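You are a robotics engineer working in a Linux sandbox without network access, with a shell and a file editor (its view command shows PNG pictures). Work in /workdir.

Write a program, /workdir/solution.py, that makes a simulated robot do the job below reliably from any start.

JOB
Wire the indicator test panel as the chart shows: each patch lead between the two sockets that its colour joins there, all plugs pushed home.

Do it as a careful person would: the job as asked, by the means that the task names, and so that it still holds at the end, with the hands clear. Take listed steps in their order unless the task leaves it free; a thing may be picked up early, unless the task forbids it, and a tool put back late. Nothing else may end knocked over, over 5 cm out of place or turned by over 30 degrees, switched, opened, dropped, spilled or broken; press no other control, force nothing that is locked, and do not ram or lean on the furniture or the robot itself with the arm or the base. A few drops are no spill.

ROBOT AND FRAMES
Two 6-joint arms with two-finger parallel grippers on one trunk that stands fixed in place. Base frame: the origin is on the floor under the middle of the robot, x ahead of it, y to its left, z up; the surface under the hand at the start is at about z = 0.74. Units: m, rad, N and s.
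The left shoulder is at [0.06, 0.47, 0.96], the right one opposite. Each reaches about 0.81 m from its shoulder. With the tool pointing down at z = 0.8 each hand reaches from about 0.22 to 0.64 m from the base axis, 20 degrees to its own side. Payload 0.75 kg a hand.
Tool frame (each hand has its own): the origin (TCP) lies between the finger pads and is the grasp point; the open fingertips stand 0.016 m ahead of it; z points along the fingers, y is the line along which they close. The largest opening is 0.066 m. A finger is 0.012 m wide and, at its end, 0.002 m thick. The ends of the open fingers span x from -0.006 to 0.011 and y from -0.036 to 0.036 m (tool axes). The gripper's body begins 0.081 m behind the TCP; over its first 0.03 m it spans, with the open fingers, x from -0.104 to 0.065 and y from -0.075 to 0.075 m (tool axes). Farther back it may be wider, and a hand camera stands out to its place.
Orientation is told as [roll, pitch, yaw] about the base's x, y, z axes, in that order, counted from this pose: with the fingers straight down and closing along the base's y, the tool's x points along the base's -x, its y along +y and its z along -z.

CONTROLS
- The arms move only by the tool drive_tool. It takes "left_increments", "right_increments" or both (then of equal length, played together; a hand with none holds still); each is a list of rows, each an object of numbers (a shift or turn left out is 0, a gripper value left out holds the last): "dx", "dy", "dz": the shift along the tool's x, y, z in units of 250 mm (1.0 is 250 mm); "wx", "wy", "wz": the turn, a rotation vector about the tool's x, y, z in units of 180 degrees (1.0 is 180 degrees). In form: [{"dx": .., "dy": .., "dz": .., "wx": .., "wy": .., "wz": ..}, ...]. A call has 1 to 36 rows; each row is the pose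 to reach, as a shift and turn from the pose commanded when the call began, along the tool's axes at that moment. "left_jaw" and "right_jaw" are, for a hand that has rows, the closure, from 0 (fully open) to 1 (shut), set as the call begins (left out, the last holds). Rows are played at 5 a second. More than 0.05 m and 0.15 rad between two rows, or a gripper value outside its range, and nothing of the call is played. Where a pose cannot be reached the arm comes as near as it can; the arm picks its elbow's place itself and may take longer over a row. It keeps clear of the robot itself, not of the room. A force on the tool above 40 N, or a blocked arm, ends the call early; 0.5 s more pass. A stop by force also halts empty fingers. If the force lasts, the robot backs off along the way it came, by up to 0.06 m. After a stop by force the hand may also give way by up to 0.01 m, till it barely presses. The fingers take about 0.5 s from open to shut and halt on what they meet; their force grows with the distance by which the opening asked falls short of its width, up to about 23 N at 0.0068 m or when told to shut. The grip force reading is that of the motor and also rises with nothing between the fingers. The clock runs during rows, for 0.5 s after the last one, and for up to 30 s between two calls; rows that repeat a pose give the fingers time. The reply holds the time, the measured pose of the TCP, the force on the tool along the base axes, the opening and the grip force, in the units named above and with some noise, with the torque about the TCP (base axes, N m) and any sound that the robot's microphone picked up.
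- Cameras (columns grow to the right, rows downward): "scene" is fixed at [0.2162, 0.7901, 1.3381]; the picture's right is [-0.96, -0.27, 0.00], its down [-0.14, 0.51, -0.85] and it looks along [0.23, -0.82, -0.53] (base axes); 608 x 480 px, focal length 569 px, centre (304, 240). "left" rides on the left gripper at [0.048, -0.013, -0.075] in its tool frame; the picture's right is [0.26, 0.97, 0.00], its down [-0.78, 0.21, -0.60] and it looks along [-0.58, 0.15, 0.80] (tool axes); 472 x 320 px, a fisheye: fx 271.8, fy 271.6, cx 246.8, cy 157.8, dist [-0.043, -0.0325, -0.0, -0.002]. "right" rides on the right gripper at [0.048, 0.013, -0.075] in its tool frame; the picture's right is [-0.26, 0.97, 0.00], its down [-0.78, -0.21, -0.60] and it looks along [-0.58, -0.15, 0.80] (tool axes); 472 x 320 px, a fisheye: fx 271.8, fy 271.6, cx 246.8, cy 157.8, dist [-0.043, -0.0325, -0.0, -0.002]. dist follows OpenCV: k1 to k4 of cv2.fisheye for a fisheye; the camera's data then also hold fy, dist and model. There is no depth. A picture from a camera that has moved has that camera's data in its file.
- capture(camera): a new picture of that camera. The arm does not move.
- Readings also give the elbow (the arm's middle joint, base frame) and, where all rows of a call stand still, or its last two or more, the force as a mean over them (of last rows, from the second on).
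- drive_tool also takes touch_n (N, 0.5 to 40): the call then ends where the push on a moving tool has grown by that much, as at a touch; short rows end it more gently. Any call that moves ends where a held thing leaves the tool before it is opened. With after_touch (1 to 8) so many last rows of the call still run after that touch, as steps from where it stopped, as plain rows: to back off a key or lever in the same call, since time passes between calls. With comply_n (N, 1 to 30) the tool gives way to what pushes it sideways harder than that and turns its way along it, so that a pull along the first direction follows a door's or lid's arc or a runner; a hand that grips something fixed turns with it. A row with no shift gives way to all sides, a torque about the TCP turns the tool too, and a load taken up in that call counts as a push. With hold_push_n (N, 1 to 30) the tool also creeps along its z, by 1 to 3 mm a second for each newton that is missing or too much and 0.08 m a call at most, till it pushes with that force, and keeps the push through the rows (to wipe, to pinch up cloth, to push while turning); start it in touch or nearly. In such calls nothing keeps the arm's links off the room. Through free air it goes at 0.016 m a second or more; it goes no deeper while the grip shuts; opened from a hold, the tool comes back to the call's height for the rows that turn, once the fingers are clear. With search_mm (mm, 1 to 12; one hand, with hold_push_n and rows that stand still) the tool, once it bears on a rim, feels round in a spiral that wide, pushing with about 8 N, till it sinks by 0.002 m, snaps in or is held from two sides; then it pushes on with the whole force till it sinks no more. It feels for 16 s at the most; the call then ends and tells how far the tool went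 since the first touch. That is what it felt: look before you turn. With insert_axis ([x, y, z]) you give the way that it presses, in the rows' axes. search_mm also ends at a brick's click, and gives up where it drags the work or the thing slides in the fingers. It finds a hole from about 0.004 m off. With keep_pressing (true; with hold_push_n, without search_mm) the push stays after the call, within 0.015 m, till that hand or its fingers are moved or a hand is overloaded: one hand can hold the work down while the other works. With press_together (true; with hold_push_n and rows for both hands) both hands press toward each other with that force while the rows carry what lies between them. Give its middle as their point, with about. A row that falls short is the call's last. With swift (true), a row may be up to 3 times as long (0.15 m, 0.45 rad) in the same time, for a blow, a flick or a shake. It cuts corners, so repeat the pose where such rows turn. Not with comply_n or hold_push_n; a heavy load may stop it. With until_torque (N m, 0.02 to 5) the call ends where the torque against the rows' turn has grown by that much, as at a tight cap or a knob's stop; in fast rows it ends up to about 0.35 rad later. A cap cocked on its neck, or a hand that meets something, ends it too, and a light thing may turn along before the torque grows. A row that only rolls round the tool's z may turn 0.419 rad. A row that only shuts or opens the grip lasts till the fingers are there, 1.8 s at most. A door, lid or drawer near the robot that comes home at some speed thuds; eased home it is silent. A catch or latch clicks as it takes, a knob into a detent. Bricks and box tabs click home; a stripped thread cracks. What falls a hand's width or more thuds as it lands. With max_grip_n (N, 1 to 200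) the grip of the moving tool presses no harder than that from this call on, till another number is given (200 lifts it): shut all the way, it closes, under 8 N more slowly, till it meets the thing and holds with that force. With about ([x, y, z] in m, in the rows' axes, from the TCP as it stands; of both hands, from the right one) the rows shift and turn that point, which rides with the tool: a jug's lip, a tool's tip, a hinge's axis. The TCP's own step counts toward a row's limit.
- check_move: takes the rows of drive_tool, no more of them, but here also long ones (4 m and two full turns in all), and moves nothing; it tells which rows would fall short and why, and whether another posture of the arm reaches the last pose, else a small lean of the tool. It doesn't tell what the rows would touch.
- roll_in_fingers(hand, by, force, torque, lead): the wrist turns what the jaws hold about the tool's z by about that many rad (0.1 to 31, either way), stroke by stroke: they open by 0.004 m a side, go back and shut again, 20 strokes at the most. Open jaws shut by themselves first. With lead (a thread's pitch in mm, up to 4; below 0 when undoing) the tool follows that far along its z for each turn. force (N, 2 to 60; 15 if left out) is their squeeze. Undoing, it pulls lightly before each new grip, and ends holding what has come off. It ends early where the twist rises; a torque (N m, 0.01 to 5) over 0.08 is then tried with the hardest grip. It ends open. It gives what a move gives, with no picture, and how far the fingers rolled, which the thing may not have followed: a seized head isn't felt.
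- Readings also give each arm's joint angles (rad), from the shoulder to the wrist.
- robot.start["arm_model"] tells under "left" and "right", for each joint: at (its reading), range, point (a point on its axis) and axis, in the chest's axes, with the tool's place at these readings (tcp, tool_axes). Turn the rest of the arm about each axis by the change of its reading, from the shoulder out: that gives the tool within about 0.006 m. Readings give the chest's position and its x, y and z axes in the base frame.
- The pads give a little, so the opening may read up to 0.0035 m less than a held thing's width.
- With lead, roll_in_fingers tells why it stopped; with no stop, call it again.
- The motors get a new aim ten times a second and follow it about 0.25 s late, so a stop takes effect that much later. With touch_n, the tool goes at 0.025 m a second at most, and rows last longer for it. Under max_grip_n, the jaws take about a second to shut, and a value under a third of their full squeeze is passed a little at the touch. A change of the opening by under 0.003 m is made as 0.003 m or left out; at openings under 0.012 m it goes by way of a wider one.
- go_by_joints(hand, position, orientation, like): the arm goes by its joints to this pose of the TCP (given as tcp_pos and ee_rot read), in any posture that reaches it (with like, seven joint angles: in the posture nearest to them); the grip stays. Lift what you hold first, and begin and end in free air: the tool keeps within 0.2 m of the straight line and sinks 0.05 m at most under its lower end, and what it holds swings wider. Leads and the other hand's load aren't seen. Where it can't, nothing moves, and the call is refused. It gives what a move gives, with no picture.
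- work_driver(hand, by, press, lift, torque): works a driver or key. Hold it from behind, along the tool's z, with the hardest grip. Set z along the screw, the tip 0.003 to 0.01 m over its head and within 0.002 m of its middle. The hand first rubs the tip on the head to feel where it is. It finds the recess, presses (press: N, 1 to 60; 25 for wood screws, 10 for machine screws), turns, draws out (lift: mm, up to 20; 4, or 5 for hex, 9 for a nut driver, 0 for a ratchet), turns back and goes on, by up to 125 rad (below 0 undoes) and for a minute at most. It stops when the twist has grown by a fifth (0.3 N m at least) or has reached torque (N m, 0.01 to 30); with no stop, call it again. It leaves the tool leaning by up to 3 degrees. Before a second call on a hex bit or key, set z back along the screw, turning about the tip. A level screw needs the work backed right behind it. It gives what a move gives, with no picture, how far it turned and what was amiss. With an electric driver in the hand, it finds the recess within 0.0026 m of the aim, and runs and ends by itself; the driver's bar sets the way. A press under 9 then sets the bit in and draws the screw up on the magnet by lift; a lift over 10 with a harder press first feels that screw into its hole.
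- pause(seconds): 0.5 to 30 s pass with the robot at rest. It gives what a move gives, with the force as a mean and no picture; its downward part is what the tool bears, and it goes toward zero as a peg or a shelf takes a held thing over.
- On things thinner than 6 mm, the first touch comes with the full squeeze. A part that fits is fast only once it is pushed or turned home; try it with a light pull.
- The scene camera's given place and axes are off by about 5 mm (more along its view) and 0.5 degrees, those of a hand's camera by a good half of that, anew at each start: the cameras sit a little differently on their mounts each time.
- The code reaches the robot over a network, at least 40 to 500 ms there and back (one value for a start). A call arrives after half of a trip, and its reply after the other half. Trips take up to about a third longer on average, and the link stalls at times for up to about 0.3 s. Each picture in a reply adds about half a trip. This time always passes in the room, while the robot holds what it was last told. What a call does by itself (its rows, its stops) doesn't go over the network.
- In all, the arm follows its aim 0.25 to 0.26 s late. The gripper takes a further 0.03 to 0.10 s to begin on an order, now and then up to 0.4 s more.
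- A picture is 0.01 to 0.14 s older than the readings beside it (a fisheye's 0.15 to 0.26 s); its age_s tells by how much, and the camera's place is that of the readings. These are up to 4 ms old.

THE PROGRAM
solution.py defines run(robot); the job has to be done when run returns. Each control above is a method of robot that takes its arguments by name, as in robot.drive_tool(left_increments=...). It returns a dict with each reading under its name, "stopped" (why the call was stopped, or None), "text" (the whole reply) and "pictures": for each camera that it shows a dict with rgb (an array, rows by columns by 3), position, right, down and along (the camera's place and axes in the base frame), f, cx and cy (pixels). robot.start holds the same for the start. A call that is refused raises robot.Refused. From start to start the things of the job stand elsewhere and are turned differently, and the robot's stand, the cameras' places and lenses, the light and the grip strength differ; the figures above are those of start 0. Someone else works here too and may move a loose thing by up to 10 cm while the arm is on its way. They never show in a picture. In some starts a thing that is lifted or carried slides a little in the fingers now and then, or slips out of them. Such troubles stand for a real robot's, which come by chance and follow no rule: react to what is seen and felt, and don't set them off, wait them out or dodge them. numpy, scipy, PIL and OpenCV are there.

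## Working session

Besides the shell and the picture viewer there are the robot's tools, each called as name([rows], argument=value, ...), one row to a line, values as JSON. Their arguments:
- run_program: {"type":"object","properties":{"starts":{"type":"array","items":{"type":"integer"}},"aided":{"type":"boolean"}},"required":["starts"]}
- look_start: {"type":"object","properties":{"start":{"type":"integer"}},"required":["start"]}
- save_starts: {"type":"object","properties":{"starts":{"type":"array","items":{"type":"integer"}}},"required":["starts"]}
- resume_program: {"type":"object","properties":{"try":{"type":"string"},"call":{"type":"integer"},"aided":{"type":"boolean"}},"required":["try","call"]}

Start 0 reads:
time: 0.0
left_tcp_pos: [0.3399, 0.2443, 1.0835]
left_ee_rot: [0.007, 0.005, -0.002]
left_wrist_force: [-0.3, -0.5, -0.7]
left_ft_torque: [0.05, -0.03, -0.01]
left_width: 0.0659
left_finger_force: 0.1
left_joint angles: [0.679, 0.009, 0.0, 1.484, -0.002, 1.66, 0.677]
left_elbow: [0.1081, 0.4311, 1.259]
right_tcp_pos: [0.2853, -0.0517, 1.0424]
right_ee_rot: [-0.012, 0.005, 0.002]
right_wrist_force: [1.0, -0.6, 0.0]
right_ft_torque: [-0.05, 0.03, 0.03]
right_width: 0.0659
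right_finger_force: 0.1
right_joint angles: [1.077, 0.433, 0.0, 1.023, 0.0, 1.7, 1.075]
right_elbow: [0.1449, -0.3119, 1.2071]
chest position: [-0.0001, -0.0001, 0.9599]
chest axes: [[1.0, 0.0, 0.0], [0.0, 1.0, 0.0], [0.0, 0.0, 1.0]]
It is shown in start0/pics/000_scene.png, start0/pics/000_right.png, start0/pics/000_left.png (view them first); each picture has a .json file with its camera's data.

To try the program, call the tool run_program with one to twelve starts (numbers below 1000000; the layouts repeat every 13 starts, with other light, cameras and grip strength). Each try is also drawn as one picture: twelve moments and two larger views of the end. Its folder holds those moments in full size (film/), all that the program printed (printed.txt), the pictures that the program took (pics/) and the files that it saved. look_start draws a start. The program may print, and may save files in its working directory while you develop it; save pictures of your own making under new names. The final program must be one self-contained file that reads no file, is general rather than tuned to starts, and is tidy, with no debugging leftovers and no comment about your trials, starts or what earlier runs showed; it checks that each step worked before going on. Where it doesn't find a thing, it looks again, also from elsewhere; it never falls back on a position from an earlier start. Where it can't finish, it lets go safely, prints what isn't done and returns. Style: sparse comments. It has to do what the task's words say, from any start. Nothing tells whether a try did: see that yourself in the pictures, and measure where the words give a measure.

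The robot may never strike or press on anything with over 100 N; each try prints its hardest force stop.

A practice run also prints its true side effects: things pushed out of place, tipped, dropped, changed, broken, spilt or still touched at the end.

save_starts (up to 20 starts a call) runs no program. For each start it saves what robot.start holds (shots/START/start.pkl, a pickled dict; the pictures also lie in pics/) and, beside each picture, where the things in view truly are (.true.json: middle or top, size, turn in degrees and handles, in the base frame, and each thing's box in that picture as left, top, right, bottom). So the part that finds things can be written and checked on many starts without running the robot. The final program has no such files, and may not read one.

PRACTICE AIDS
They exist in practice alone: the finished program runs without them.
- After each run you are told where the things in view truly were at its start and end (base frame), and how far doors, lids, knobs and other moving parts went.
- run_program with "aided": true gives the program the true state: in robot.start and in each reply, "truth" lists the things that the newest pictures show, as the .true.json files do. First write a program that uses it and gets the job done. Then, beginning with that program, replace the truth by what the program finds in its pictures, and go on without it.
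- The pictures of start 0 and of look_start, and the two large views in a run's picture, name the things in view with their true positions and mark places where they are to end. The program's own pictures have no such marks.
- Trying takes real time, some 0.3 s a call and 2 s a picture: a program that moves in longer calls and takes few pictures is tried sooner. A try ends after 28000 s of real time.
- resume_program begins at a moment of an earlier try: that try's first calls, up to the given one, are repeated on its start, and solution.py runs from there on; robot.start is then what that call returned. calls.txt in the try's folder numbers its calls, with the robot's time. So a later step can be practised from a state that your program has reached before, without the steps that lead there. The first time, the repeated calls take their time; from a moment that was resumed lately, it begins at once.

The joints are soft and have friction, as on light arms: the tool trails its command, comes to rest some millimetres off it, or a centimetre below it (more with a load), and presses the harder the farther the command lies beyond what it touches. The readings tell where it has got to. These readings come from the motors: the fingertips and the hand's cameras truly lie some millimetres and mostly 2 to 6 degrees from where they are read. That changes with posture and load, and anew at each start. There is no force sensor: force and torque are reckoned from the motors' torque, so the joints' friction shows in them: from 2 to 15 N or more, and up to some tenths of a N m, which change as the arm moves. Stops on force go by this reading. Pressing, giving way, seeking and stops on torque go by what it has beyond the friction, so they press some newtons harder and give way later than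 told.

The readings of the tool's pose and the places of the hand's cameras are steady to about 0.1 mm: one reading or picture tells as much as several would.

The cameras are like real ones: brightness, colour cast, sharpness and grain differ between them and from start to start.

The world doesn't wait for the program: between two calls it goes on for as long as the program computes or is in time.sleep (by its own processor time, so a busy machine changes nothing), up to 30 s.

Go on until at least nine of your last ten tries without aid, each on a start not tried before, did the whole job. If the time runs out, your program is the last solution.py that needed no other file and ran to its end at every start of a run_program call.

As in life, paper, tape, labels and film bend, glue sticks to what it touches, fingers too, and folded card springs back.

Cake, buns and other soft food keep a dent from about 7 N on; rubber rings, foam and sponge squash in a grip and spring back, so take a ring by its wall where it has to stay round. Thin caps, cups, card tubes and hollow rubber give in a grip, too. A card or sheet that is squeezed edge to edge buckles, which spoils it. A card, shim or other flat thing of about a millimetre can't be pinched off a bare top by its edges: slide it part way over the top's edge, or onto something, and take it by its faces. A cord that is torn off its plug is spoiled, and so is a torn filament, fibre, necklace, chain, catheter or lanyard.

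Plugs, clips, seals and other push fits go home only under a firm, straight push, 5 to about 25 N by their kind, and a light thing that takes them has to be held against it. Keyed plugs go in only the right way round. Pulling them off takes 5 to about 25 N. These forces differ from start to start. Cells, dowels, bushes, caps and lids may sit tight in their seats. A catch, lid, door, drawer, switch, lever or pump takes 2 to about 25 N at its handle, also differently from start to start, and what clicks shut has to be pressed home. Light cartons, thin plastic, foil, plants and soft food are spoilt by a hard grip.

```bash
cd /workdir; ls -laR . | head -50; cat start0/pics/*.json; nproc; free -g; python3 -V; pip list 2>/dev/null | head -80
```

```text
.:
total 16
drwxr-xr-x  4 agent agent 4096 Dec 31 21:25 .
drwxr-xr-x 22 root  root  4096 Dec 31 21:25 ..
drwxr-xr-x  2 agent agent 4096 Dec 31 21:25 pics
drwxr-xr-x  3 agent agent 4096 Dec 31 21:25 start0

./pics:
total 8
drwxr-xr-x 2 agent agent 4096 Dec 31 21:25 .
drwxr-xr-x 4 agent agent 4096 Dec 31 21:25 ..

./start0:
total 12
drwxr-xr-x 3 agent agent 4096 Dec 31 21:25 .
drwxr-xr-x 4 agent agent 4096 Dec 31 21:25 ..
drwxr-xr-x 2 agent agent 4096 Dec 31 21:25 pics

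./start0/pics:
total 908
drwxr-xr-x 2 agent agent   4096 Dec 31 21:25 .
drwxr-xr-x 3 agent agent   4096 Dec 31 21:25 ..
-rw-r--r-- 1 agent agent    271 Jan  1  1970 000_left.json
-rw-r--r-- 1 agent agent 234326 Jan  1  1970 000_left.png
-rw-r--r-- 1 agent agent    271 Jan  1  1970 000_right.json
-rw-r--r-- 1 agent agent 209858 Jan  1  1970 000_right.png
-rw-r--r-- 1 agent agent    198 Jan  1  1970 000_scene.json
-rw-r--r-- 1 agent agent 458515 Jan  1  1970 000_scene.png
{"position": [0.2924, 0.2317, 1.1592], "right": [-0.2543, 0.9671, 0.0081], "down": [0.7789, 0.1998, 0.5945], "along": [0.5734, 0.1574, -0.804], "f": 271.8, "cx": 246.8, "cy": 157.8, "fy": 271.6, "dist": [-0.043, -0.0325, -0.0, -0.002], "model": "fisheye", "age_s": 0.187}{"position": [0.238, -0.0376, 1.117], "right": [0.2551, 0.9669, -0.0123], "down": [0.7793, -0.198, 0.5944], "along": [0.5724, -0.1613, -0.804], "f": 271.8, "cx": 246.8, "cy": 157.8, "fy": 271.6, "dist": [-0.043, -0.0325, -0.0, -0.002], "model": "fisheye", "age_s": 0.182}{"position": [0.2162, 0.7901, 1.3381], "right": [-0.9641, -0.2657, 0.0], "down": [-0.1411, 0.5118, -0.8474], "along": [0.2252, -0.817, -0.5309], "f": 569.2, "cx": 304.0, "cy": 240.0, "age_s": 0.098}2
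               total        used        free      shared  buff/cache   available
Mem:               3           0           3           0           0           3
Swap:              0           0           0
Python 3.13.15
```

View /workdir/start0/pics/000_scene.png

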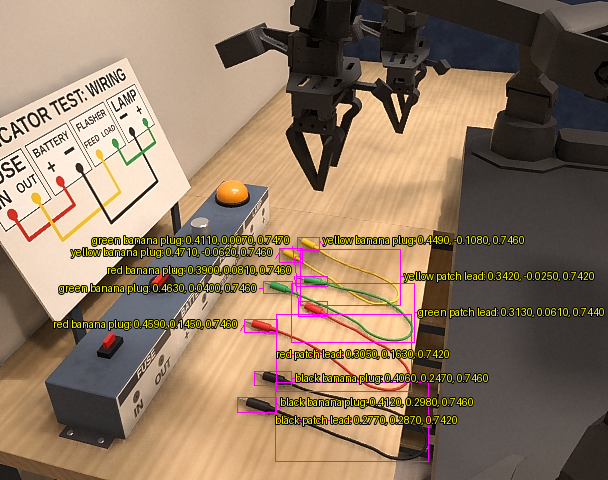

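View /workdir/start0/pics/000_right.png

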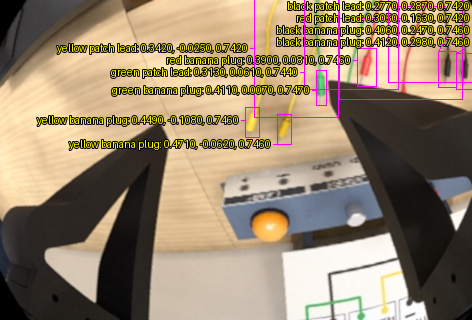

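View /workdir/start0/pics/000_left.png

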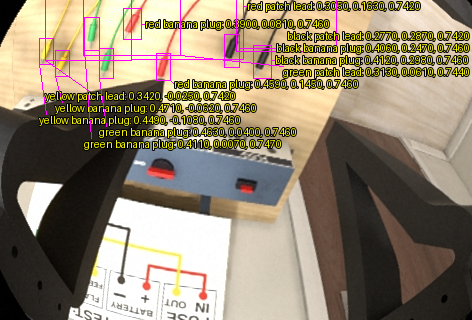

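save_starts(starts=[0,1,2,3,4,5,6,7,8,9,10,11,12])

```text
shots/0: start.pkl, pics/000_scene.true.json, pics/000_right.true.json, pics/000_left.true.json
shots/1: start.pkl, pics/000_scene.true.json, pics/000_right.true.json, pics/000_left.true.json
shots/2: start.pkl, pics/000_scene.true.json, pics/000_right.true.json, pics/000_left.true.json
shots/3: start.pkl, pics/000_scene.true.json, pics/000_right.true.json, pics/000_left.true.json
shots/4: start.pkl, pics/000_scene.true.json, pics/000_right.true.json, pics/000_left.true.json
shots/5: start.pkl, pics/000_scene.true.json, pics/000_right.true.json, pics/000_left.true.json
shots/6: start.pkl, pics/000_scene.true.json, pics/000_right.true.json, pics/000_left.true.json
shots/7: start.pkl, pics/000_scene.true.json, pics/000_right.true.json, pics/000_left.true.json
shots/8: start.pkl, pics/000_scene.true.json, pics/000_right.true.json, pics/000_left.true.json
shots/9: start.pkl, pics/000_scene.true.json, pics/000_right.true.json, pics/000_left.true.json
shots/10: start.pkl, pics/000_scene.true.json, pics/000_right.true.json, pics/000_left.true.json
shots/11: start.pkl, pics/000_scene.true.json, pics/000_right.true.json, pics/000_left.true.json
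shots/12: start.pkl, pics/000_scene.true.json, pics/000_right.true.json, pics/000_left.true.json
```

```bash
cd /workdir; python3 -c "
import numpy, scipy, cv2, PIL
print(numpy.__version__, scipy.__version__, cv2.__version__, PIL.__version__)
import pkgutil
print([m.name for m in pkgutil.iter_modules() if 'site-packages' in str(m.module_finder)])
"; which gcc g++ cc
```

```text
2.3.5 1.16.1 4.12.0 12.3.0
['OpenGL', 'PIL', 'absl', 'etils', 'fsspec', 'glfw', 'importlib_resources', 'mujoco', 'numpy', 'scipy', 'typing_extensions', 'zipp']which: no gcc in (/usr/local/sbin:/usr/local/bin:/usr/sbin:/usr/bin:/sbin:/bin)
which: no g++ in (/usr/local/sbin:/usr/local/bin:/usr/sbin:/usr/bin:/sbin:/bin)
which: no cc in (/usr/local/sbin:/usr/local/bin:/usr/sbin:/usr/bin:/sbin:/bin)
```

```bash
cd /workdir; ls -R shots/0; cat shots/0/pics/000_scene.true.json; echo; python3 -c "
import pickle, numpy as np
d=pickle.load(open('shots/0/start.pkl','rb'))
for k,v in d.items():
    if k=='pictures':
        for c,p in v.items():
            print(c,{kk:(vv.shape if hasattr(vv,'shape') and vv.ndim>1 else vv) for kk,vv in p.items()})
    else: print(k,':',repr(v))
"
mkdir -p view; python3 -c "
from PIL import Image
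import pickle
for name,rng in (('a',range(0,6)),('b',range(6,13))):
    W=Image.new('RGB',(608*3,480*((len(rng)+2)//3)))
    for i,s in enumerate(rng):
        d=pickle.load(open(f'shots/{s}/start.pkl','rb'))
        W.paste(Image.fromarray(d['pictures']['scene']['rgb']),(608*(i%3),480*(i//3)))
    W.save(f'view/scenes_{name}.png')
"
```

```text
shots/0:
pics
start.pkl

shots/0/pics:
000_left.json
000_left.png
000_left.true.json
000_right.json
000_right.png
000_right.true.json
000_scene.json
000_scene.png
000_scene.true.json
{"time_s": 0.0, "things": [{"name": "red patch lead", "centre": [0.305, 0.163, 0.742], "corners": [[0.221, 0.177, 0.742], [0.366, 0.09, 0.746], [0.433, 0.148, 0.746], [0.238, 0.218, 0.742]], "top_z": 0.746, "box": [276, 314, 411, 391]}, {"name": "red banana plug", "centre": [0.459, 0.145, 0.746], "size": [0.013, 0.013, 0.056], "yaw": 82.0, "tilt": 90, "foot_top_z": [0.74, 0.753], "box": [244, 319, 277, 332]}, {"name": "red banana plug", "centre": [0.39, 0.081, 0.746], "size": [0.013, 0.013, 0.056], "yaw": 70.0, "tilt": 90, "foot_top_z": [0.74, 0.753], "box": [298, 301, 327, 316]}, {"name": "yellow patch lead", "centre": [0.342, -0.025, 0.742], "corners": [[0.26, -0.009, 0.742], [0.426, -0.096, 0.746], [0.449, -0.05, 0.746], [0.288, 0.034, 0.742]], "top_z": 0.746, "box": [300, 249, 400, 305]}, {"name": "yellow banana plug", "centre": [0.471, -0.062, 0.746], "size": [0.013, 0.013, 0.056], "yaw": 62.0, "tilt": 90, "foot_top_z": [0.74, 0.753], "box": [279, 248, 302, 262]}, {"name": "yellow banana plug", "centre": [0.449, -0.108, 0.746], "size": [0.013, 0.013, 0.056], "yaw": 61.0, "tilt": 90, "foot_top_z": [0.74, 0.753], "box": [297, 237, 319, 250]}, {"name": "black patch lead", "centre": [0.277, 0.287, 0.742], "corners": [[0.191, 0.276, 0.741], [0.38, 0.249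, 0.746], [0.386, 0.301, 0.746], [0.201, 0.323, 0.742]], "top_z": 0.746, "box": [275, 382, 428, 461]}, {"name": "black banana plug", "centre": [0.412, 0.298, 0.746], "size": [0.013, 0.013, 0.056], "yaw": 84.0, "tilt": 90, "foot_top_z": [0.74, 0.753], "box": [237, 397, 276, 412]}, {"name": "black banana plug", "centre": [0.406, 0.247, 0.746], "size": [0.013, 0.013, 0.056], "yaw": 84.0, "tilt": 90, "foot_top_z": [0.74, 0.753], "box": [254, 371, 291, 385]}, {"name": "green patch lead", "centre": [0.313, 0.061, 0.744], "corners": [[0.227, 0.075, 0.742], [0.385, 0.009, 0.748], [0.438, 0.046, 0.746], [0.246, 0.115, 0.742]], "top_z": 0.748, "box": [291, 283, 414, 342]}, {"name": "green banana plug", "centre": [0.463, 0.04, 0.746], "size": [0.013, 0.013, 0.056], "yaw": 77.0, "tilt": 90, "foot_top_z": [0.74, 0.753], "box": [263, 281, 292, 293]}, {"name": "green banana plug", "centre": [0.411, 0.007, 0.747], "size": [0.013, 0.013, 0.056], "yaw": 84.0, "tilt": 88, "foot_top_z": [0.739, 0.754], "box": [296, 276, 327, 286]}]}
stopped : None
text : 'time: 0.0\nleft_tcp_pos: [0.3399, 0.2443, 1.0835]\nleft_ee_rot: [0.007, 0.005, -0.002]\nleft_wrist_force: [-0.3, -0.5, -0.7]\nleft_ft_torque: [0.05, -0.03, -0.01]\nleft_width: 0.0659\nleft_finger_force: 0.1\nleft_joint angles: [0.679, 0.009, 0.0, 1.484, -0.002, 1.66, 0.677]\nleft_elbow: [0.1081, 0.4311, 1.259]\nright_tcp_pos: [0.2853, -0.0517, 1.0424]\nright_ee_rot: [-0.012, 0.005, 0.002]\nright_wrist_force: [1.0, -0.6, 0.0]\nright_ft_torque: [-0.05, 0.03, 0.03]\nright_width: 0.0659\nright_finger_force: 0.1\nright_joint angles: [1.077, 0.433, 0.0, 1.023, 0.0, 1.7, 1.075]\nright_elbow: [0.1449, -0.3119, 1.2071]\nchest position: [-0.0001, -0.0001, 0.9599]\nchest axes: [[1.0, 0.0, 0.0], [0.0, 1.0, 0.0], [0.0, 0.0, 1.0]]'
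time : 0.0
left_tcp_pos : [0.3399, 0.2443, 1.0835]
left_ee_rot : [0.007, 0.005, -0.002]
left_wrist_force : [-0.3, -0.5, -0.7]
left_ft_torque : [0.05, -0.03, -0.01]
left_width : 0.0659
left_finger_force : 0.1
left_joint angles : [0.679, 0.009, 0.0, 1.484, -0.002, 1.66, 0.677]
left_elbow : [0.1081, 0.4311, 1.259]
right_tcp_pos : [0.2853, -0.0517, 1.0424]
right_ee_rot : [-0.012, 0.005, 0.002]
right_wrist_force : [1.0, -0.6, 0.0]
right_ft_torque : [-0.05, 0.03, 0.03]
right_width : 0.0659
right_finger_force : 0.1
right_joint angles : [1.077, 0.433, 0.0, 1.023, 0.0, 1.7, 1.075]
right_elbow : [0.1449, -0.3119, 1.2071]
chest position : [-0.0001, -0.0001, 0.9599]
chest axes : [[1.0, 0.0, 0.0], [0.0, 1.0, 0.0], [0.0, 0.0, 1.0]]
scene {'position': array([0.2162, 0.7901, 1.3381]), 'right': array([-0.9641, -0.2657,  0.    ]), 'down': array([-0.1411,  0.5118, -0.8474]), 'along': array([ 0.2252, -0.817 , -0.5309]), 'f': 569.2, 'cx': 304.0, 'cy': 240.0, 'age_s': 0.098, 'rgb': (480, 608, 3)}
right {'position': array([ 0.238 , -0.0376,  1.117 ]), 'right': array([ 0.2551,  0.9669, -0.0123]), 'down': array([ 0.7793, -0.198 ,  0.5944]), 'along': array([ 0.5724, -0.1613, -0.804 ]), 'f': 271.8, 'cx': 246.8, 'cy': 157.8, 'fy': 271.6, 'dist': array([-0.043 , -0.0325, -0.    , -0.002 ]), 'model': 'fisheye', 'age_s': 0.182, 'rgb': (320, 472, 3)}
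left {'position': array([0.2924, 0.2317, 1.1592]), 'right': array([-0.2543,  0.9671,  0.0081]), 'down': array([0.7789, 0.1998, 0.5945]), 'along': array([ 0.5734,  0.1574, -0.804 ]), 'f': 271.8, 'cx': 246.8, 'cy': 157.8, 'fy': 271.6, 'dist': array([-0.043 , -0.0325, -0.    , -0.002 ]), 'model': 'fisheye', 'age_s': 0.187, 'rgb': (320, 472, 3)}
arm_model : {'left': {'at': [0.67946, 0.00838, 0.00017, 1.48283, -0.00122, 1.65911, 0.67701], 'range': [[-3.05433, 3.05433], [-1.81514, 1.22173], [0.0, 0.0], [0.03491, 3.10669], [-3.05433, 3.05433], [-1.8326, 2.19911], [-3.05433, 3.05433]], 'point': [[0.06, 0.47, -0.0481], [0.06, 0.47, 0.0], [0.06, 0.47, 0.0], [0.1083, 0.431, 0.2995], [0.2633, 0.3057, 0.3154], [0.3409, 0.2431, 0.3234], [0.3403, 0.2437, 0.2186]], 'axis': [[0.0, 0.0, -1.0], [0.6284, 0.7779, 0.0], [0.0, 0.0, 0.0], [0.6284, 0.7779, 0.0], [-0.7754, 0.6264, -0.0796], [0.6284, 0.7779, 0.0013], [0.0059, -0.0064, 1.0]], 'slides': [False, False, False, False, False, False, False], 'tcp': [0.3398, 0.2443, 0.1236], 'tool_axes': [[-1.0, 0.0015, 0.0051], [0.0016, 1.0, 0.0064], [-0.0051, 0.0064, -1.0]]}, 'right': {'at': [1.07669, 0.43267, 0.0, 1.02189, 0.00035, 1.70047, 1.0746], 'range': [[-3.05433, 3.05433], [-1.81514, 1.22173], [0.0, 0.0], [0.03491, 3.10669], [-3.05433, 3.05433], [-1.8326, 2.19911], [-3.05433, 3.05433]], 'point': [[0.06, -0.47, -0.048], [0.06, -0.47, 0.0], [0.06, -0.47, 0.0], [0.1453, -0.3117, 0.2474], [0.2395, -0.1368, 0.2706], [0.2866, -0.0493, 0.2821], [0.2859, -0.0505, 0.1774]], 'axis': [[0.0, 0.0, 1.0], [-0.8804, 0.4742, 0.0], [0.0, 0.0, 0.0], [-0.8804, 0.4742, 0.0], [0.471, 0.8745, 0.1159], [-0.8804, 0.4742, 0.0004], [-0.0067, -0.0117, -0.9999]], 'slides': [False, False, False, False, False, False, False], 'tcp': [0.2853, -0.0516, 0.0824], 'tool_axes': [[-1.0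, -0.0014, 0.0059], [-0.0014, 0.9999, -0.0117], [-0.0059, -0.0117, -0.9999]]}}
```

View /workdir/view/scenes_a.png

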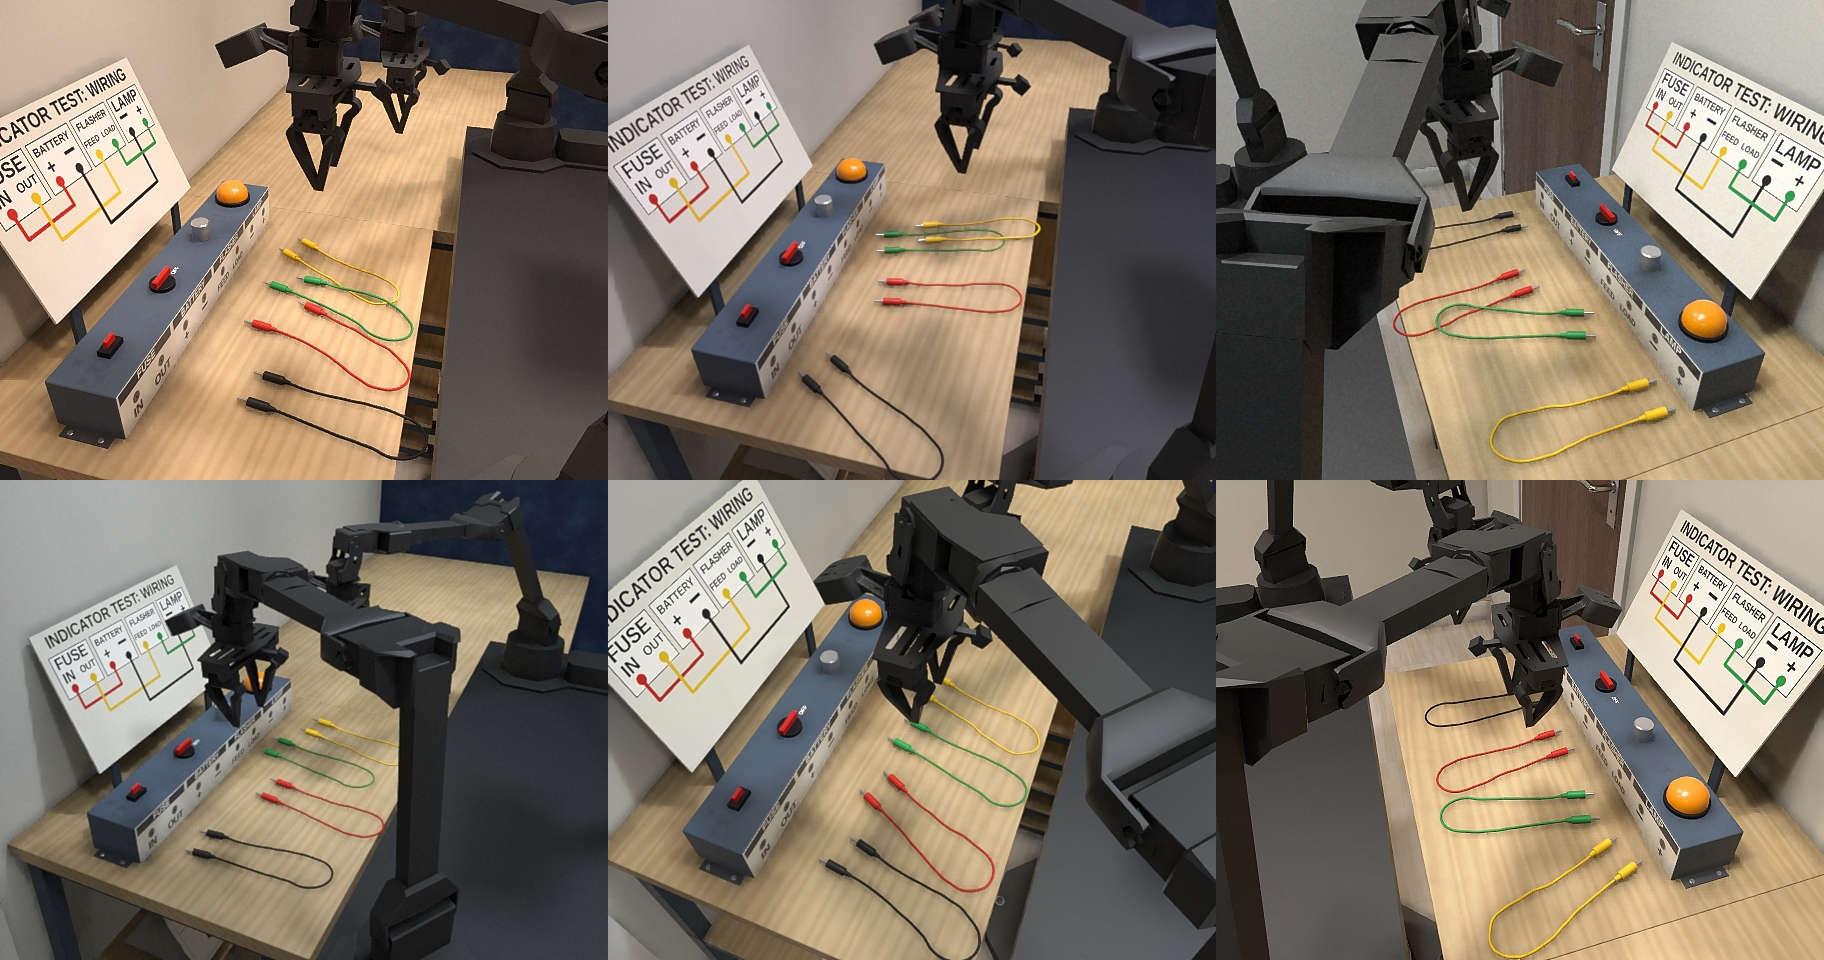

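View /workdir/view/scenes_b.png

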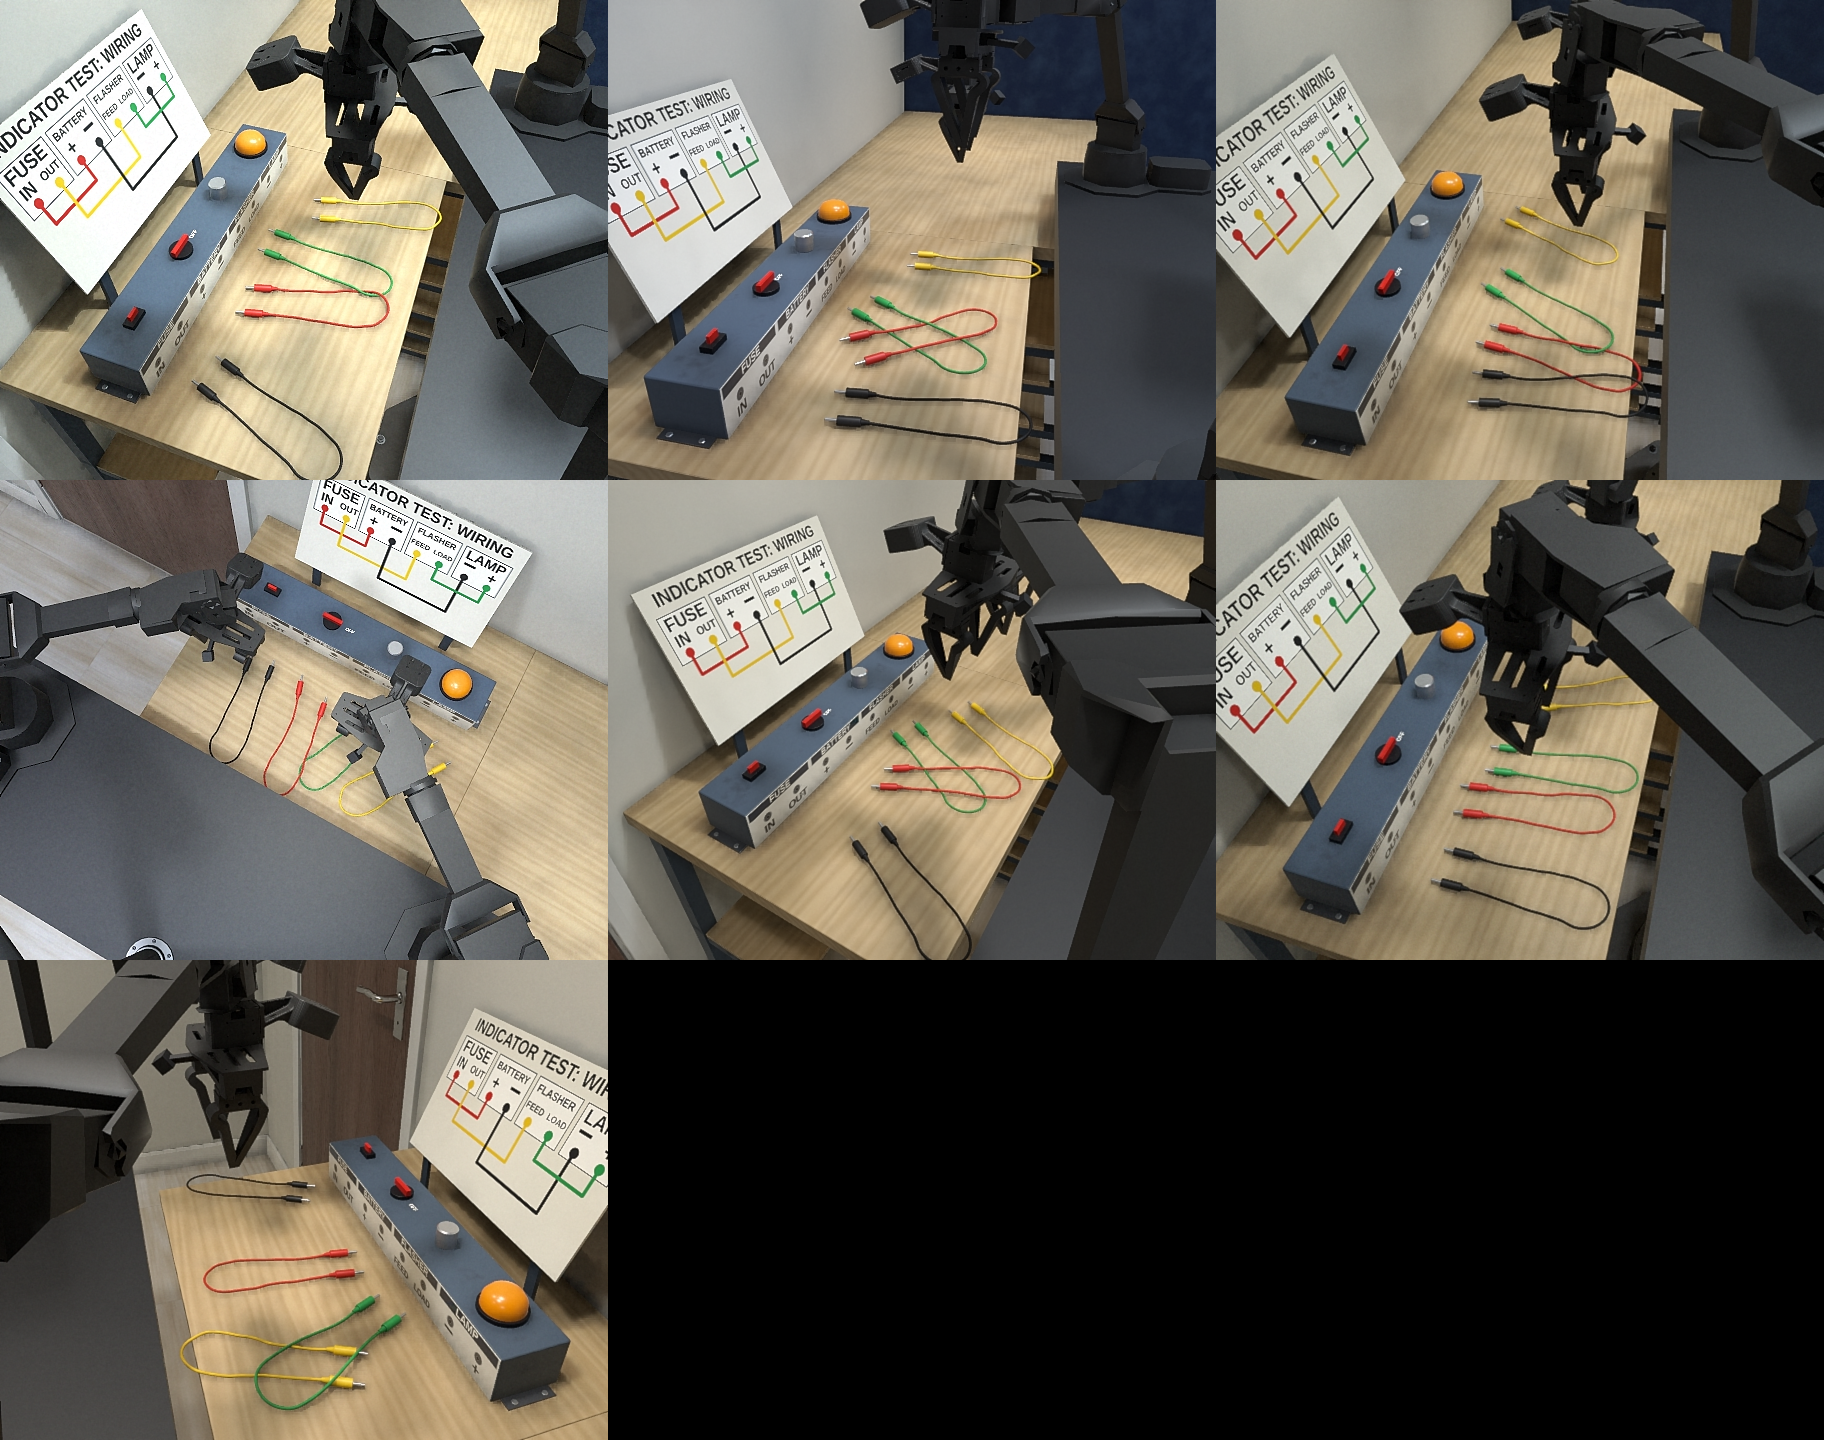

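```bash
cd /workdir; python3 -c "
import pickle, json, numpy as np
from PIL import Image
for s in range(13):
    d=pickle.load(open(f'shots/{s}/start.pkl','rb'))
    print(s, 'L',d['left_tcp_pos'],d['left_ee_rot'],'R',d['right_tcp_pos'],'scene',d['pictures']['scene']['position'],d['pictures']['scene']['f'], d['chest position'], d['arm_model']['left']['point'][0], d['pictures']['left']['f'], d['pictures']['left']['cx'],d['pictures']['left']['cy'],d['pictures']['left']['dist'])
    T={}
    for c in ('scene','left','right'):
        for t in json.load(open(f'shots/{s}/pics/000_{c}.true.json'))['things']:
            T[(t['name'],tuple(t['centre']))]=t
    print('   ',' | '.join(f\"{k[0].split()[0][:3]} {k[1][0]:.3f} {k[1][1]:.3f} {k[1][2]:.3f} {t['yaw']:.0f} {t['tilt']}\" for k,t in sorted(T.items()) if 'plug' in k[0]), set(k[0] for k in T if 'plug' not in k[0] and 'lead' not in k[0]))
W=Image.new('RGB',(472*4,320*3))
for i,s in enumerate(range(6)):
    d=pickle.load(open(f'shots/{s}/start.pkl','rb'))
    for j,c in enumerate(('left','right')):
        k=2*i+j
        W.paste(Image.fromarray(d['pictures'][c]['rgb']).rotate(180),(472*(k%4),320*(k//4)))
W.save('view/hands.png')
"
```

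```text
0 L [0.3399, 0.2443, 1.0835] [0.007, 0.005, -0.002] R [0.2853, -0.0517, 1.0424] scene [0.2162 0.7901 1.3381] 569.2 [-0.0001, -0.0001, 0.9599] [0.06, 0.47, -0.0481] 271.8 246.8 157.8 [-0.043  -0.0325 -0.     -0.002 ]
    bla 0.406 0.247 0.746 84 90 | bla 0.412 0.298 0.746 84 90 | gre 0.411 0.007 0.747 84 88 | gre 0.463 0.040 0.746 77 90 | red 0.390 0.081 0.746 70 90 | red 0.459 0.145 0.746 82 90 | yel 0.449 -0.108 0.746 61 90 | yel 0.471 -0.062 0.746 62 90 set()
1 L [0.3139, 0.1647, 1.0709] [0.011, 0.007, 0.0] R [0.3404, -0.0978, 1.0375] scene [0.2217 0.753  1.3714] 536.4 [0.0, 0.0001, 0.9599] [0.06, 0.47, -0.048] 271.8 246.8 157.8 [-0.043  -0.0325 -0.     -0.002 ]
    bla 0.474 0.260 0.746 60 90 | bla 0.500 0.305 0.746 60 90 | gre 0.479 -0.028 0.746 109 90 | gre 0.496 -0.077 0.746 109 90 | red 0.438 0.111 0.746 101 90 | red 0.447 0.060 0.746 101 90 | yel 0.410 -0.080 0.746 109 90 | yel 0.429 -0.128 0.746 111 90 set()
2 L [0.3618, 0.3376, 1.0518] [0.003, 0.01, -0.002] R [0.2863, -0.045, 1.0771] scene [ 0.1677 -0.5642  1.3709] 567.6 [-0.0002, 0.0001, 0.9601] [0.06, 0.47, -0.048] 271.8 246.8 157.8 [-0.043  -0.0325 -0.     -0.002 ]
    bla 0.475 0.311 0.746 88 90 | bla 0.477 0.363 0.746 88 90 | gre 0.466 -0.003 0.746 67 90 | gre 0.486 0.045 0.746 68 90 | red 0.420 0.177 0.746 97 90 | red 0.426 0.125 0.746 96 90 | yel 0.502 -0.174 0.746 88 90 | yel 0.504 -0.122 0.746 88 90 set()
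3 L [0.3753, 0.2664, 1.0481] [0.004, 0.009, -0.002] R [0.3476, -0.0664, 1.0004] scene [-0.0386  0.9699  1.5106] 659.4 [-0.0002, -0.0001, 0.96] [0.06, 0.47, -0.048] 271.8 246.8 157.8 [-0.043  -0.0325 -0.     -0.002 ]
    bla 0.473 0.285 0.746 95 90 | bla 0.477 0.233 0.746 95 90 | gre 0.500 -0.089 0.746 83 90 | gre 0.506 -0.037 0.746 83 90 | red 0.435 0.048 0.746 84 90 | red 0.440 0.100 0.746 84 90 | yel 0.453 -0.197 0.746 81 90 | yel 0.461 -0.146 0.746 81 90 set()
4 L [0.3469, 0.2333, 1.0668] [0.007, 0.009, -0.002] R [0.3533, -0.019, 0.9992] scene [0.2    0.6356 1.5251] 558.9 [-0.0001, 0.0, 0.96] [0.06, 0.47, -0.048] 271.8 246.8 157.8 [-0.043  -0.0325 -0.     -0.002 ]
    bla 0.423 0.291 0.746 76 90 | bla 0.450 0.337 0.746 83 90 | gre 0.436 0.041 0.746 78 90 | gre 0.447 0.092 0.746 78 90 | red 0.427 0.165 0.746 64 90 | red 0.448 0.212 0.746 64 90 | yel 0.432 -0.082 0.746 72 90 | yel 0.448 -0.032 0.746 73 90 set()
5 L [0.3436, 0.0849, 1.0004] [0.012, 0.009, -0.001] R [0.3767, -0.1813, 1.001] scene [ 0.2178 -0.6903  1.429 ] 543.3 [0.0001, -0.0002, 0.96] [0.06, 0.47, -0.048] 271.8 246.8 157.8 [-0.043  -0.0325 -0.     -0.002 ]
    bla 0.501 0.099 0.746 90 90 | bla 0.501 0.151 0.746 90 90 | gre 0.471 -0.196 0.746 77 90 | gre 0.483 -0.146 0.746 77 90 | red 0.485 0.008 0.746 97 90 | red 0.491 -0.044 0.746 97 90 | yel 0.482 -0.253 0.746 110 90 | yel 0.500 -0.302 0.746 110 90 set()
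6 L [0.312, 0.168, 1.1104] [0.009, 0.005, -0.001] R [0.2834, -0.0621, 1.0754] scene [0.2042 0.6235 1.5035] 544.9 [0.0001, -0.0, 0.9599] [0.06, 0.47, -0.0481] 271.8 246.8 157.8 [-0.043  -0.0325 -0.     -0.002 ]
    bla 0.461 0.261 0.746 72 90 | bla 0.477 0.310 0.746 72 90 | gre 0.485 0.026 0.746 84 90 | gre 0.486 -0.026 0.746 84 90 | red 0.467 0.158 0.746 104 90 | red 0.472 0.105 0.746 106 90 | yel 0.419 -0.093 0.746 105 90 | yel 0.432 -0.143 0.746 105 90 set()
7 L [0.2988, 0.1904, 1.0987] [0.009, 0.009, -0.002] R [0.3447, -0.0798, 1.0003] scene [0.2239 0.7921 1.2341] 556.3 [0.0, -0.0, 0.9598] [0.06, 0.47, -0.0481] 271.8 246.8 157.8 [-0.043  -0.0325 -0.     -0.002 ]
    bla 0.423 0.287 0.746 97 90 | bla 0.429 0.236 0.746 97 90 | gre 0.458 0.006 0.747 61 89 | gre 0.484 0.052 0.746 61 90 | red 0.427 0.161 0.747 127 88 | red 0.467 0.112 0.747 121 87 | yel 0.421 -0.135 0.746 96 90 | yel 0.426 -0.187 0.746 96 90 set()
8 L [0.314, 0.1652, 1.0452] [0.009, 0.007, -0.002] R [0.3357, -0.1102, 1.0453] scene [0.261  0.7027 1.4048] 556.6 [0.0, 0.0001, 0.96] [0.06, 0.47, -0.048] 271.8 246.8 157.8 [-0.043  -0.0325 -0.     -0.002 ]
    bla 0.412 0.247 0.746 100 90 | bla 0.421 0.198 0.746 95 90 | gre 0.441 -0.026 0.746 62 90 | gre 0.465 0.021 0.746 61 90 | red 0.420 0.104 0.746 85 90 | red 0.432 0.145 0.746 83 90 | yel 0.458 -0.226 0.746 67 90 | yel 0.479 -0.179 0.746 67 90 set()
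9 L [0.3295, 0.1303, 1.0576] [0.01, 0.007, 0.0] R [0.3071, -0.1759, 1.0723] scene [ 0.0551 -0.1629  2.0755] 638.3 [0.0002, -0.0001, 0.96] [0.06, 0.47, -0.0481] 271.8 246.8 157.8 [-0.043  -0.0325 -0.     -0.002 ]
    bla 0.403 0.154 0.746 99 90 | bla 0.411 0.102 0.746 99 90 | gre 0.432 -0.183 0.746 71 90 | gre 0.449 -0.134 0.746 71 90 | red 0.393 -0.039 0.746 100 90 | red 0.412 0.028 0.746 108 90 | yel 0.399 -0.318 0.746 57 90 | yel 0.427 -0.274 0.746 57 90 set()
10 L [0.3036, 0.1827, 1.0778] [0.009, 0.007, -0.002] R [0.3407, -0.095, 1.0002] scene [0.0941 0.655  1.3989] 519.7 [0.0001, 0.0, 0.9597] [0.06, 0.47, -0.048] 271.8 246.8 157.8 [-0.043  -0.0325 -0.     -0.002 ]
    bla 0.390 0.217 0.746 64 90 | bla 0.412 0.264 0.746 64 90 | gre 0.475 -0.036 0.746 62 90 | gre 0.497 0.011 0.746 64 90 | red 0.446 0.132 0.746 117 90 | red 0.451 0.082 0.747 122 88 | yel 0.407 -0.154 0.746 66 90 | yel 0.428 -0.106 0.746 66 90 set()
11 L [0.3426, 0.2408, 1.0998] [0.007, 0.009, 0.0] R [0.3331, -0.1191, 1.03] scene [0.239  0.6109 1.5128] 580.7 [-0.0001, 0.0001, 0.9601] [0.06, 0.47, -0.048] 271.8 246.8 157.8 [-0.043  -0.0325 -0.     -0.002 ]
    bla 0.451 0.267 0.746 92 90 | bla 0.453 0.215 0.746 92 90 | gre 0.445 0.052 0.746 99 90 | gre 0.454 0.001 0.746 99 90 | red 0.464 0.145 0.746 100 90 | red 0.473 0.094 0.746 100 90 | yel 0.414 -0.113 0.746 116 90 | yel 0.437 -0.160 0.746 116 90 set()
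12 L [0.3527, 0.2254, 1.0687] [0.009, 0.009, -0.002] R [0.2808, -0.0736, 1.0733] scene [ 0.1922 -0.6077  1.351 ] 579.7 [0.0, -0.0001, 0.9601] [0.06, 0.47, -0.048] 271.8 246.8 157.8 [-0.043  -0.0325 -0.     -0.002 ]
    bla 0.460 0.275 0.746 60 90 | bla 0.486 0.320 0.746 60 90 | gre 0.475 -0.028 0.746 113 90 | gre 0.494 -0.076 0.746 113 90 | red 0.472 0.044 0.746 80 90 | red 0.481 0.095 0.746 80 90 | yel 0.389 -0.152 0.746 62 90 | yel 0.413 -0.106 0.746 63 90 set()
```

View /workdir/view/hands.png

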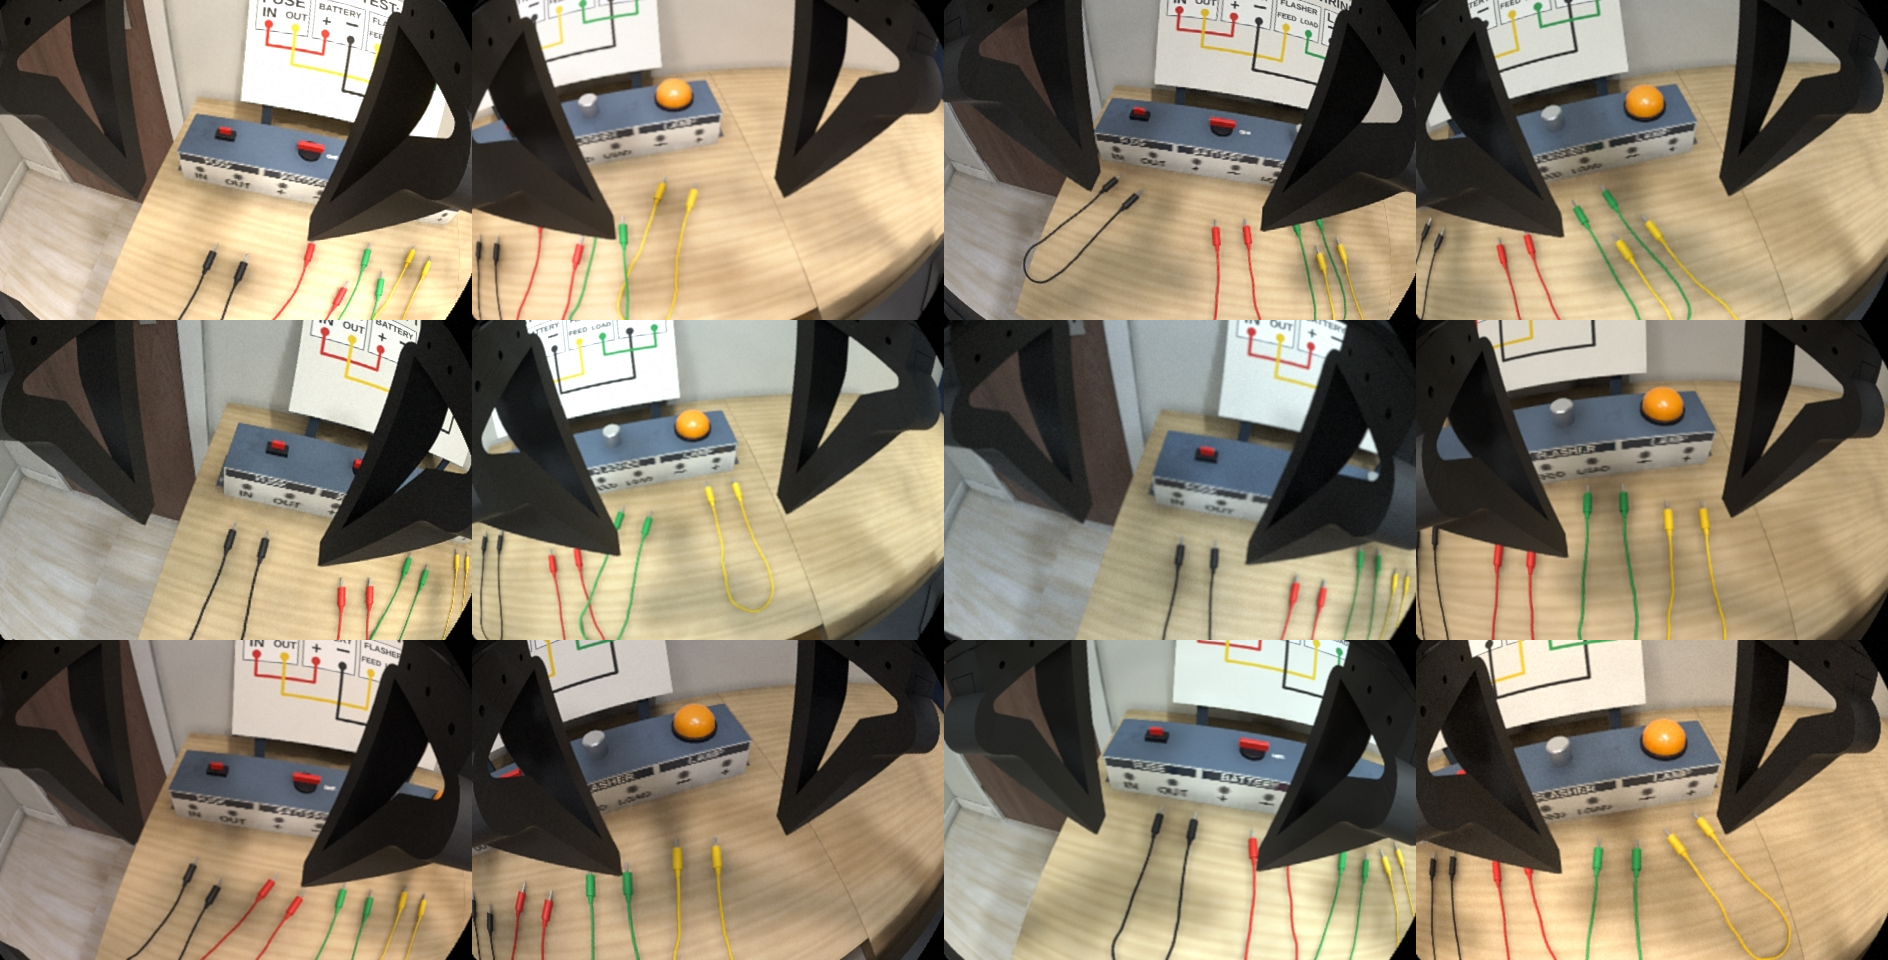

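```bash
mkdir -p /workdir/dev && cd /workdir && cat > dev/explib.py <<'EOF'
import pickle, time
import numpy as np
from scipy.spatial.transform import Rotation as Rot
R0 = np.diag([-1.0, 1.0, -1.0])
def pose_of(r, h):
    return np.array(r[h + '_tcp_pos']), Rot.from_euler('xyz', r[h + '_ee_rot']).as_matrix() @ R0
def ori(tilt=0, yaw=0, roll=0):
    d = np.radians
    return (Rot.from_euler('z', d(yaw)) * Rot.from_euler('x', d(roll)) * Rot.from_euler('y', -d(tilt))).as_matrix() @ R0
class Bot:
    def __init__(s, robot):
        s.r = robot; s.last = robot.start; s.log = [('start', {}, robot.start)]
        s.cmd = {h: pose_of(robot.start, h) for h in ('left', 'right')}
    def call(s, name, **kw):
        t = time.time()
        r = getattr(s.r, name)(**kw)
        s.log.append((name, kw, r))
        if 'left_tcp_pos' in r: s.last = r
        print('#', len(s.log) - 1, name, 'real %.1f' % (time.time() - t), 't', r.get('time'), 'stopped', r.get('stopped'), 'pics', list(r.get('pictures', {})))
        return r
    def rows(s, h, p, R, step=0.03, astep=0.1, hold=0):
        p0, Rc = s.cmd[h]
        d = Rc.T @ (np.array(p) - p0); w = Rot.from_matrix(Rc.T @ R).as_rotvec()
        n = int(max(1, np.ceil(np.linalg.norm(d) / step), np.ceil(np.linalg.norm(w) / astep)))
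        fr = [(i + 1) / n for i in range(n)] + [1.0] * hold
        return [dict(zip(('dx', 'dy', 'dz', 'wx', 'wy', 'wz'), map(float, np.r_[d * f / 0.25, w * f / np.pi]))) for f in fr]
    def go(s, h, p, R, jaw=None, step=0.03, astep=0.1, hold=0, **kw):
        kw[h + '_increments'] = s.rows(h, p, R, step, astep, hold)
        if jaw is not None: kw[h + '_jaw'] = jaw
        r = s.call('drive_tool', **kw)
        s.cmd[h] = (np.array(p, float), R)
        pm, Rm = pose_of(r, h)
        print('   err mm', np.round((pm - p) * 1000, 1), 'deg', np.round(np.degrees(Rot.from_matrix(Rm @ R.T).as_rotvec()), 2), 'F', r[h + '_wrist_force'], 'w', r[h + '_width'], r[h + '_finger_force'])
        return r
    def save(s):
        pickle.dump(s.log, open('log.pkl', 'wb'))
EOF
cat > dev/e1.py <<'EOF'
def run(robot):
    b = Bot(robot)
    try:
        print(robot.start.keys())
        r = b.go('left', [0.36, 0.22, 0.92], ori(25))
        print(r['text']); print(r.keys())
        r = b.call('capture', camera='left'); print(r['text']); print(r.keys())
        b.go('left', [0.44, 0.22, 0.82], ori(30))
        b.call('capture', camera='left')
        b.go('left', [0.49, 0.22, 0.79], ori(30), jaw=0.8)
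        b.call('capture', camera='left')
        b.go('left', [0.47, 0.12, 0.79], ori(30), jaw=0.0)
        b.call('capture', camera='left')
        b.call('capture', camera='scene')
        b.go('left', [0.36, 0.30, 0.95], ori(30), jaw=0.0)
        b.go('right', [0.36, -0.08, 0.92], ori(25))
        b.call('capture', camera='right')
        b.go('right', [0.46, -0.08, 0.80], ori(30))
        b.call('capture', camera='right')
        b.go('right', [0.46, -0.02, 0.80], ori(30, roll=15))
        b.call('capture', camera='right')
        b.call('capture', camera='scene')
        print(b.last.get('truth'))
    finally:
        b.save()
EOF
cat dev/explib.py dev/e1.py > solution.py
```

```text
(no output)
```

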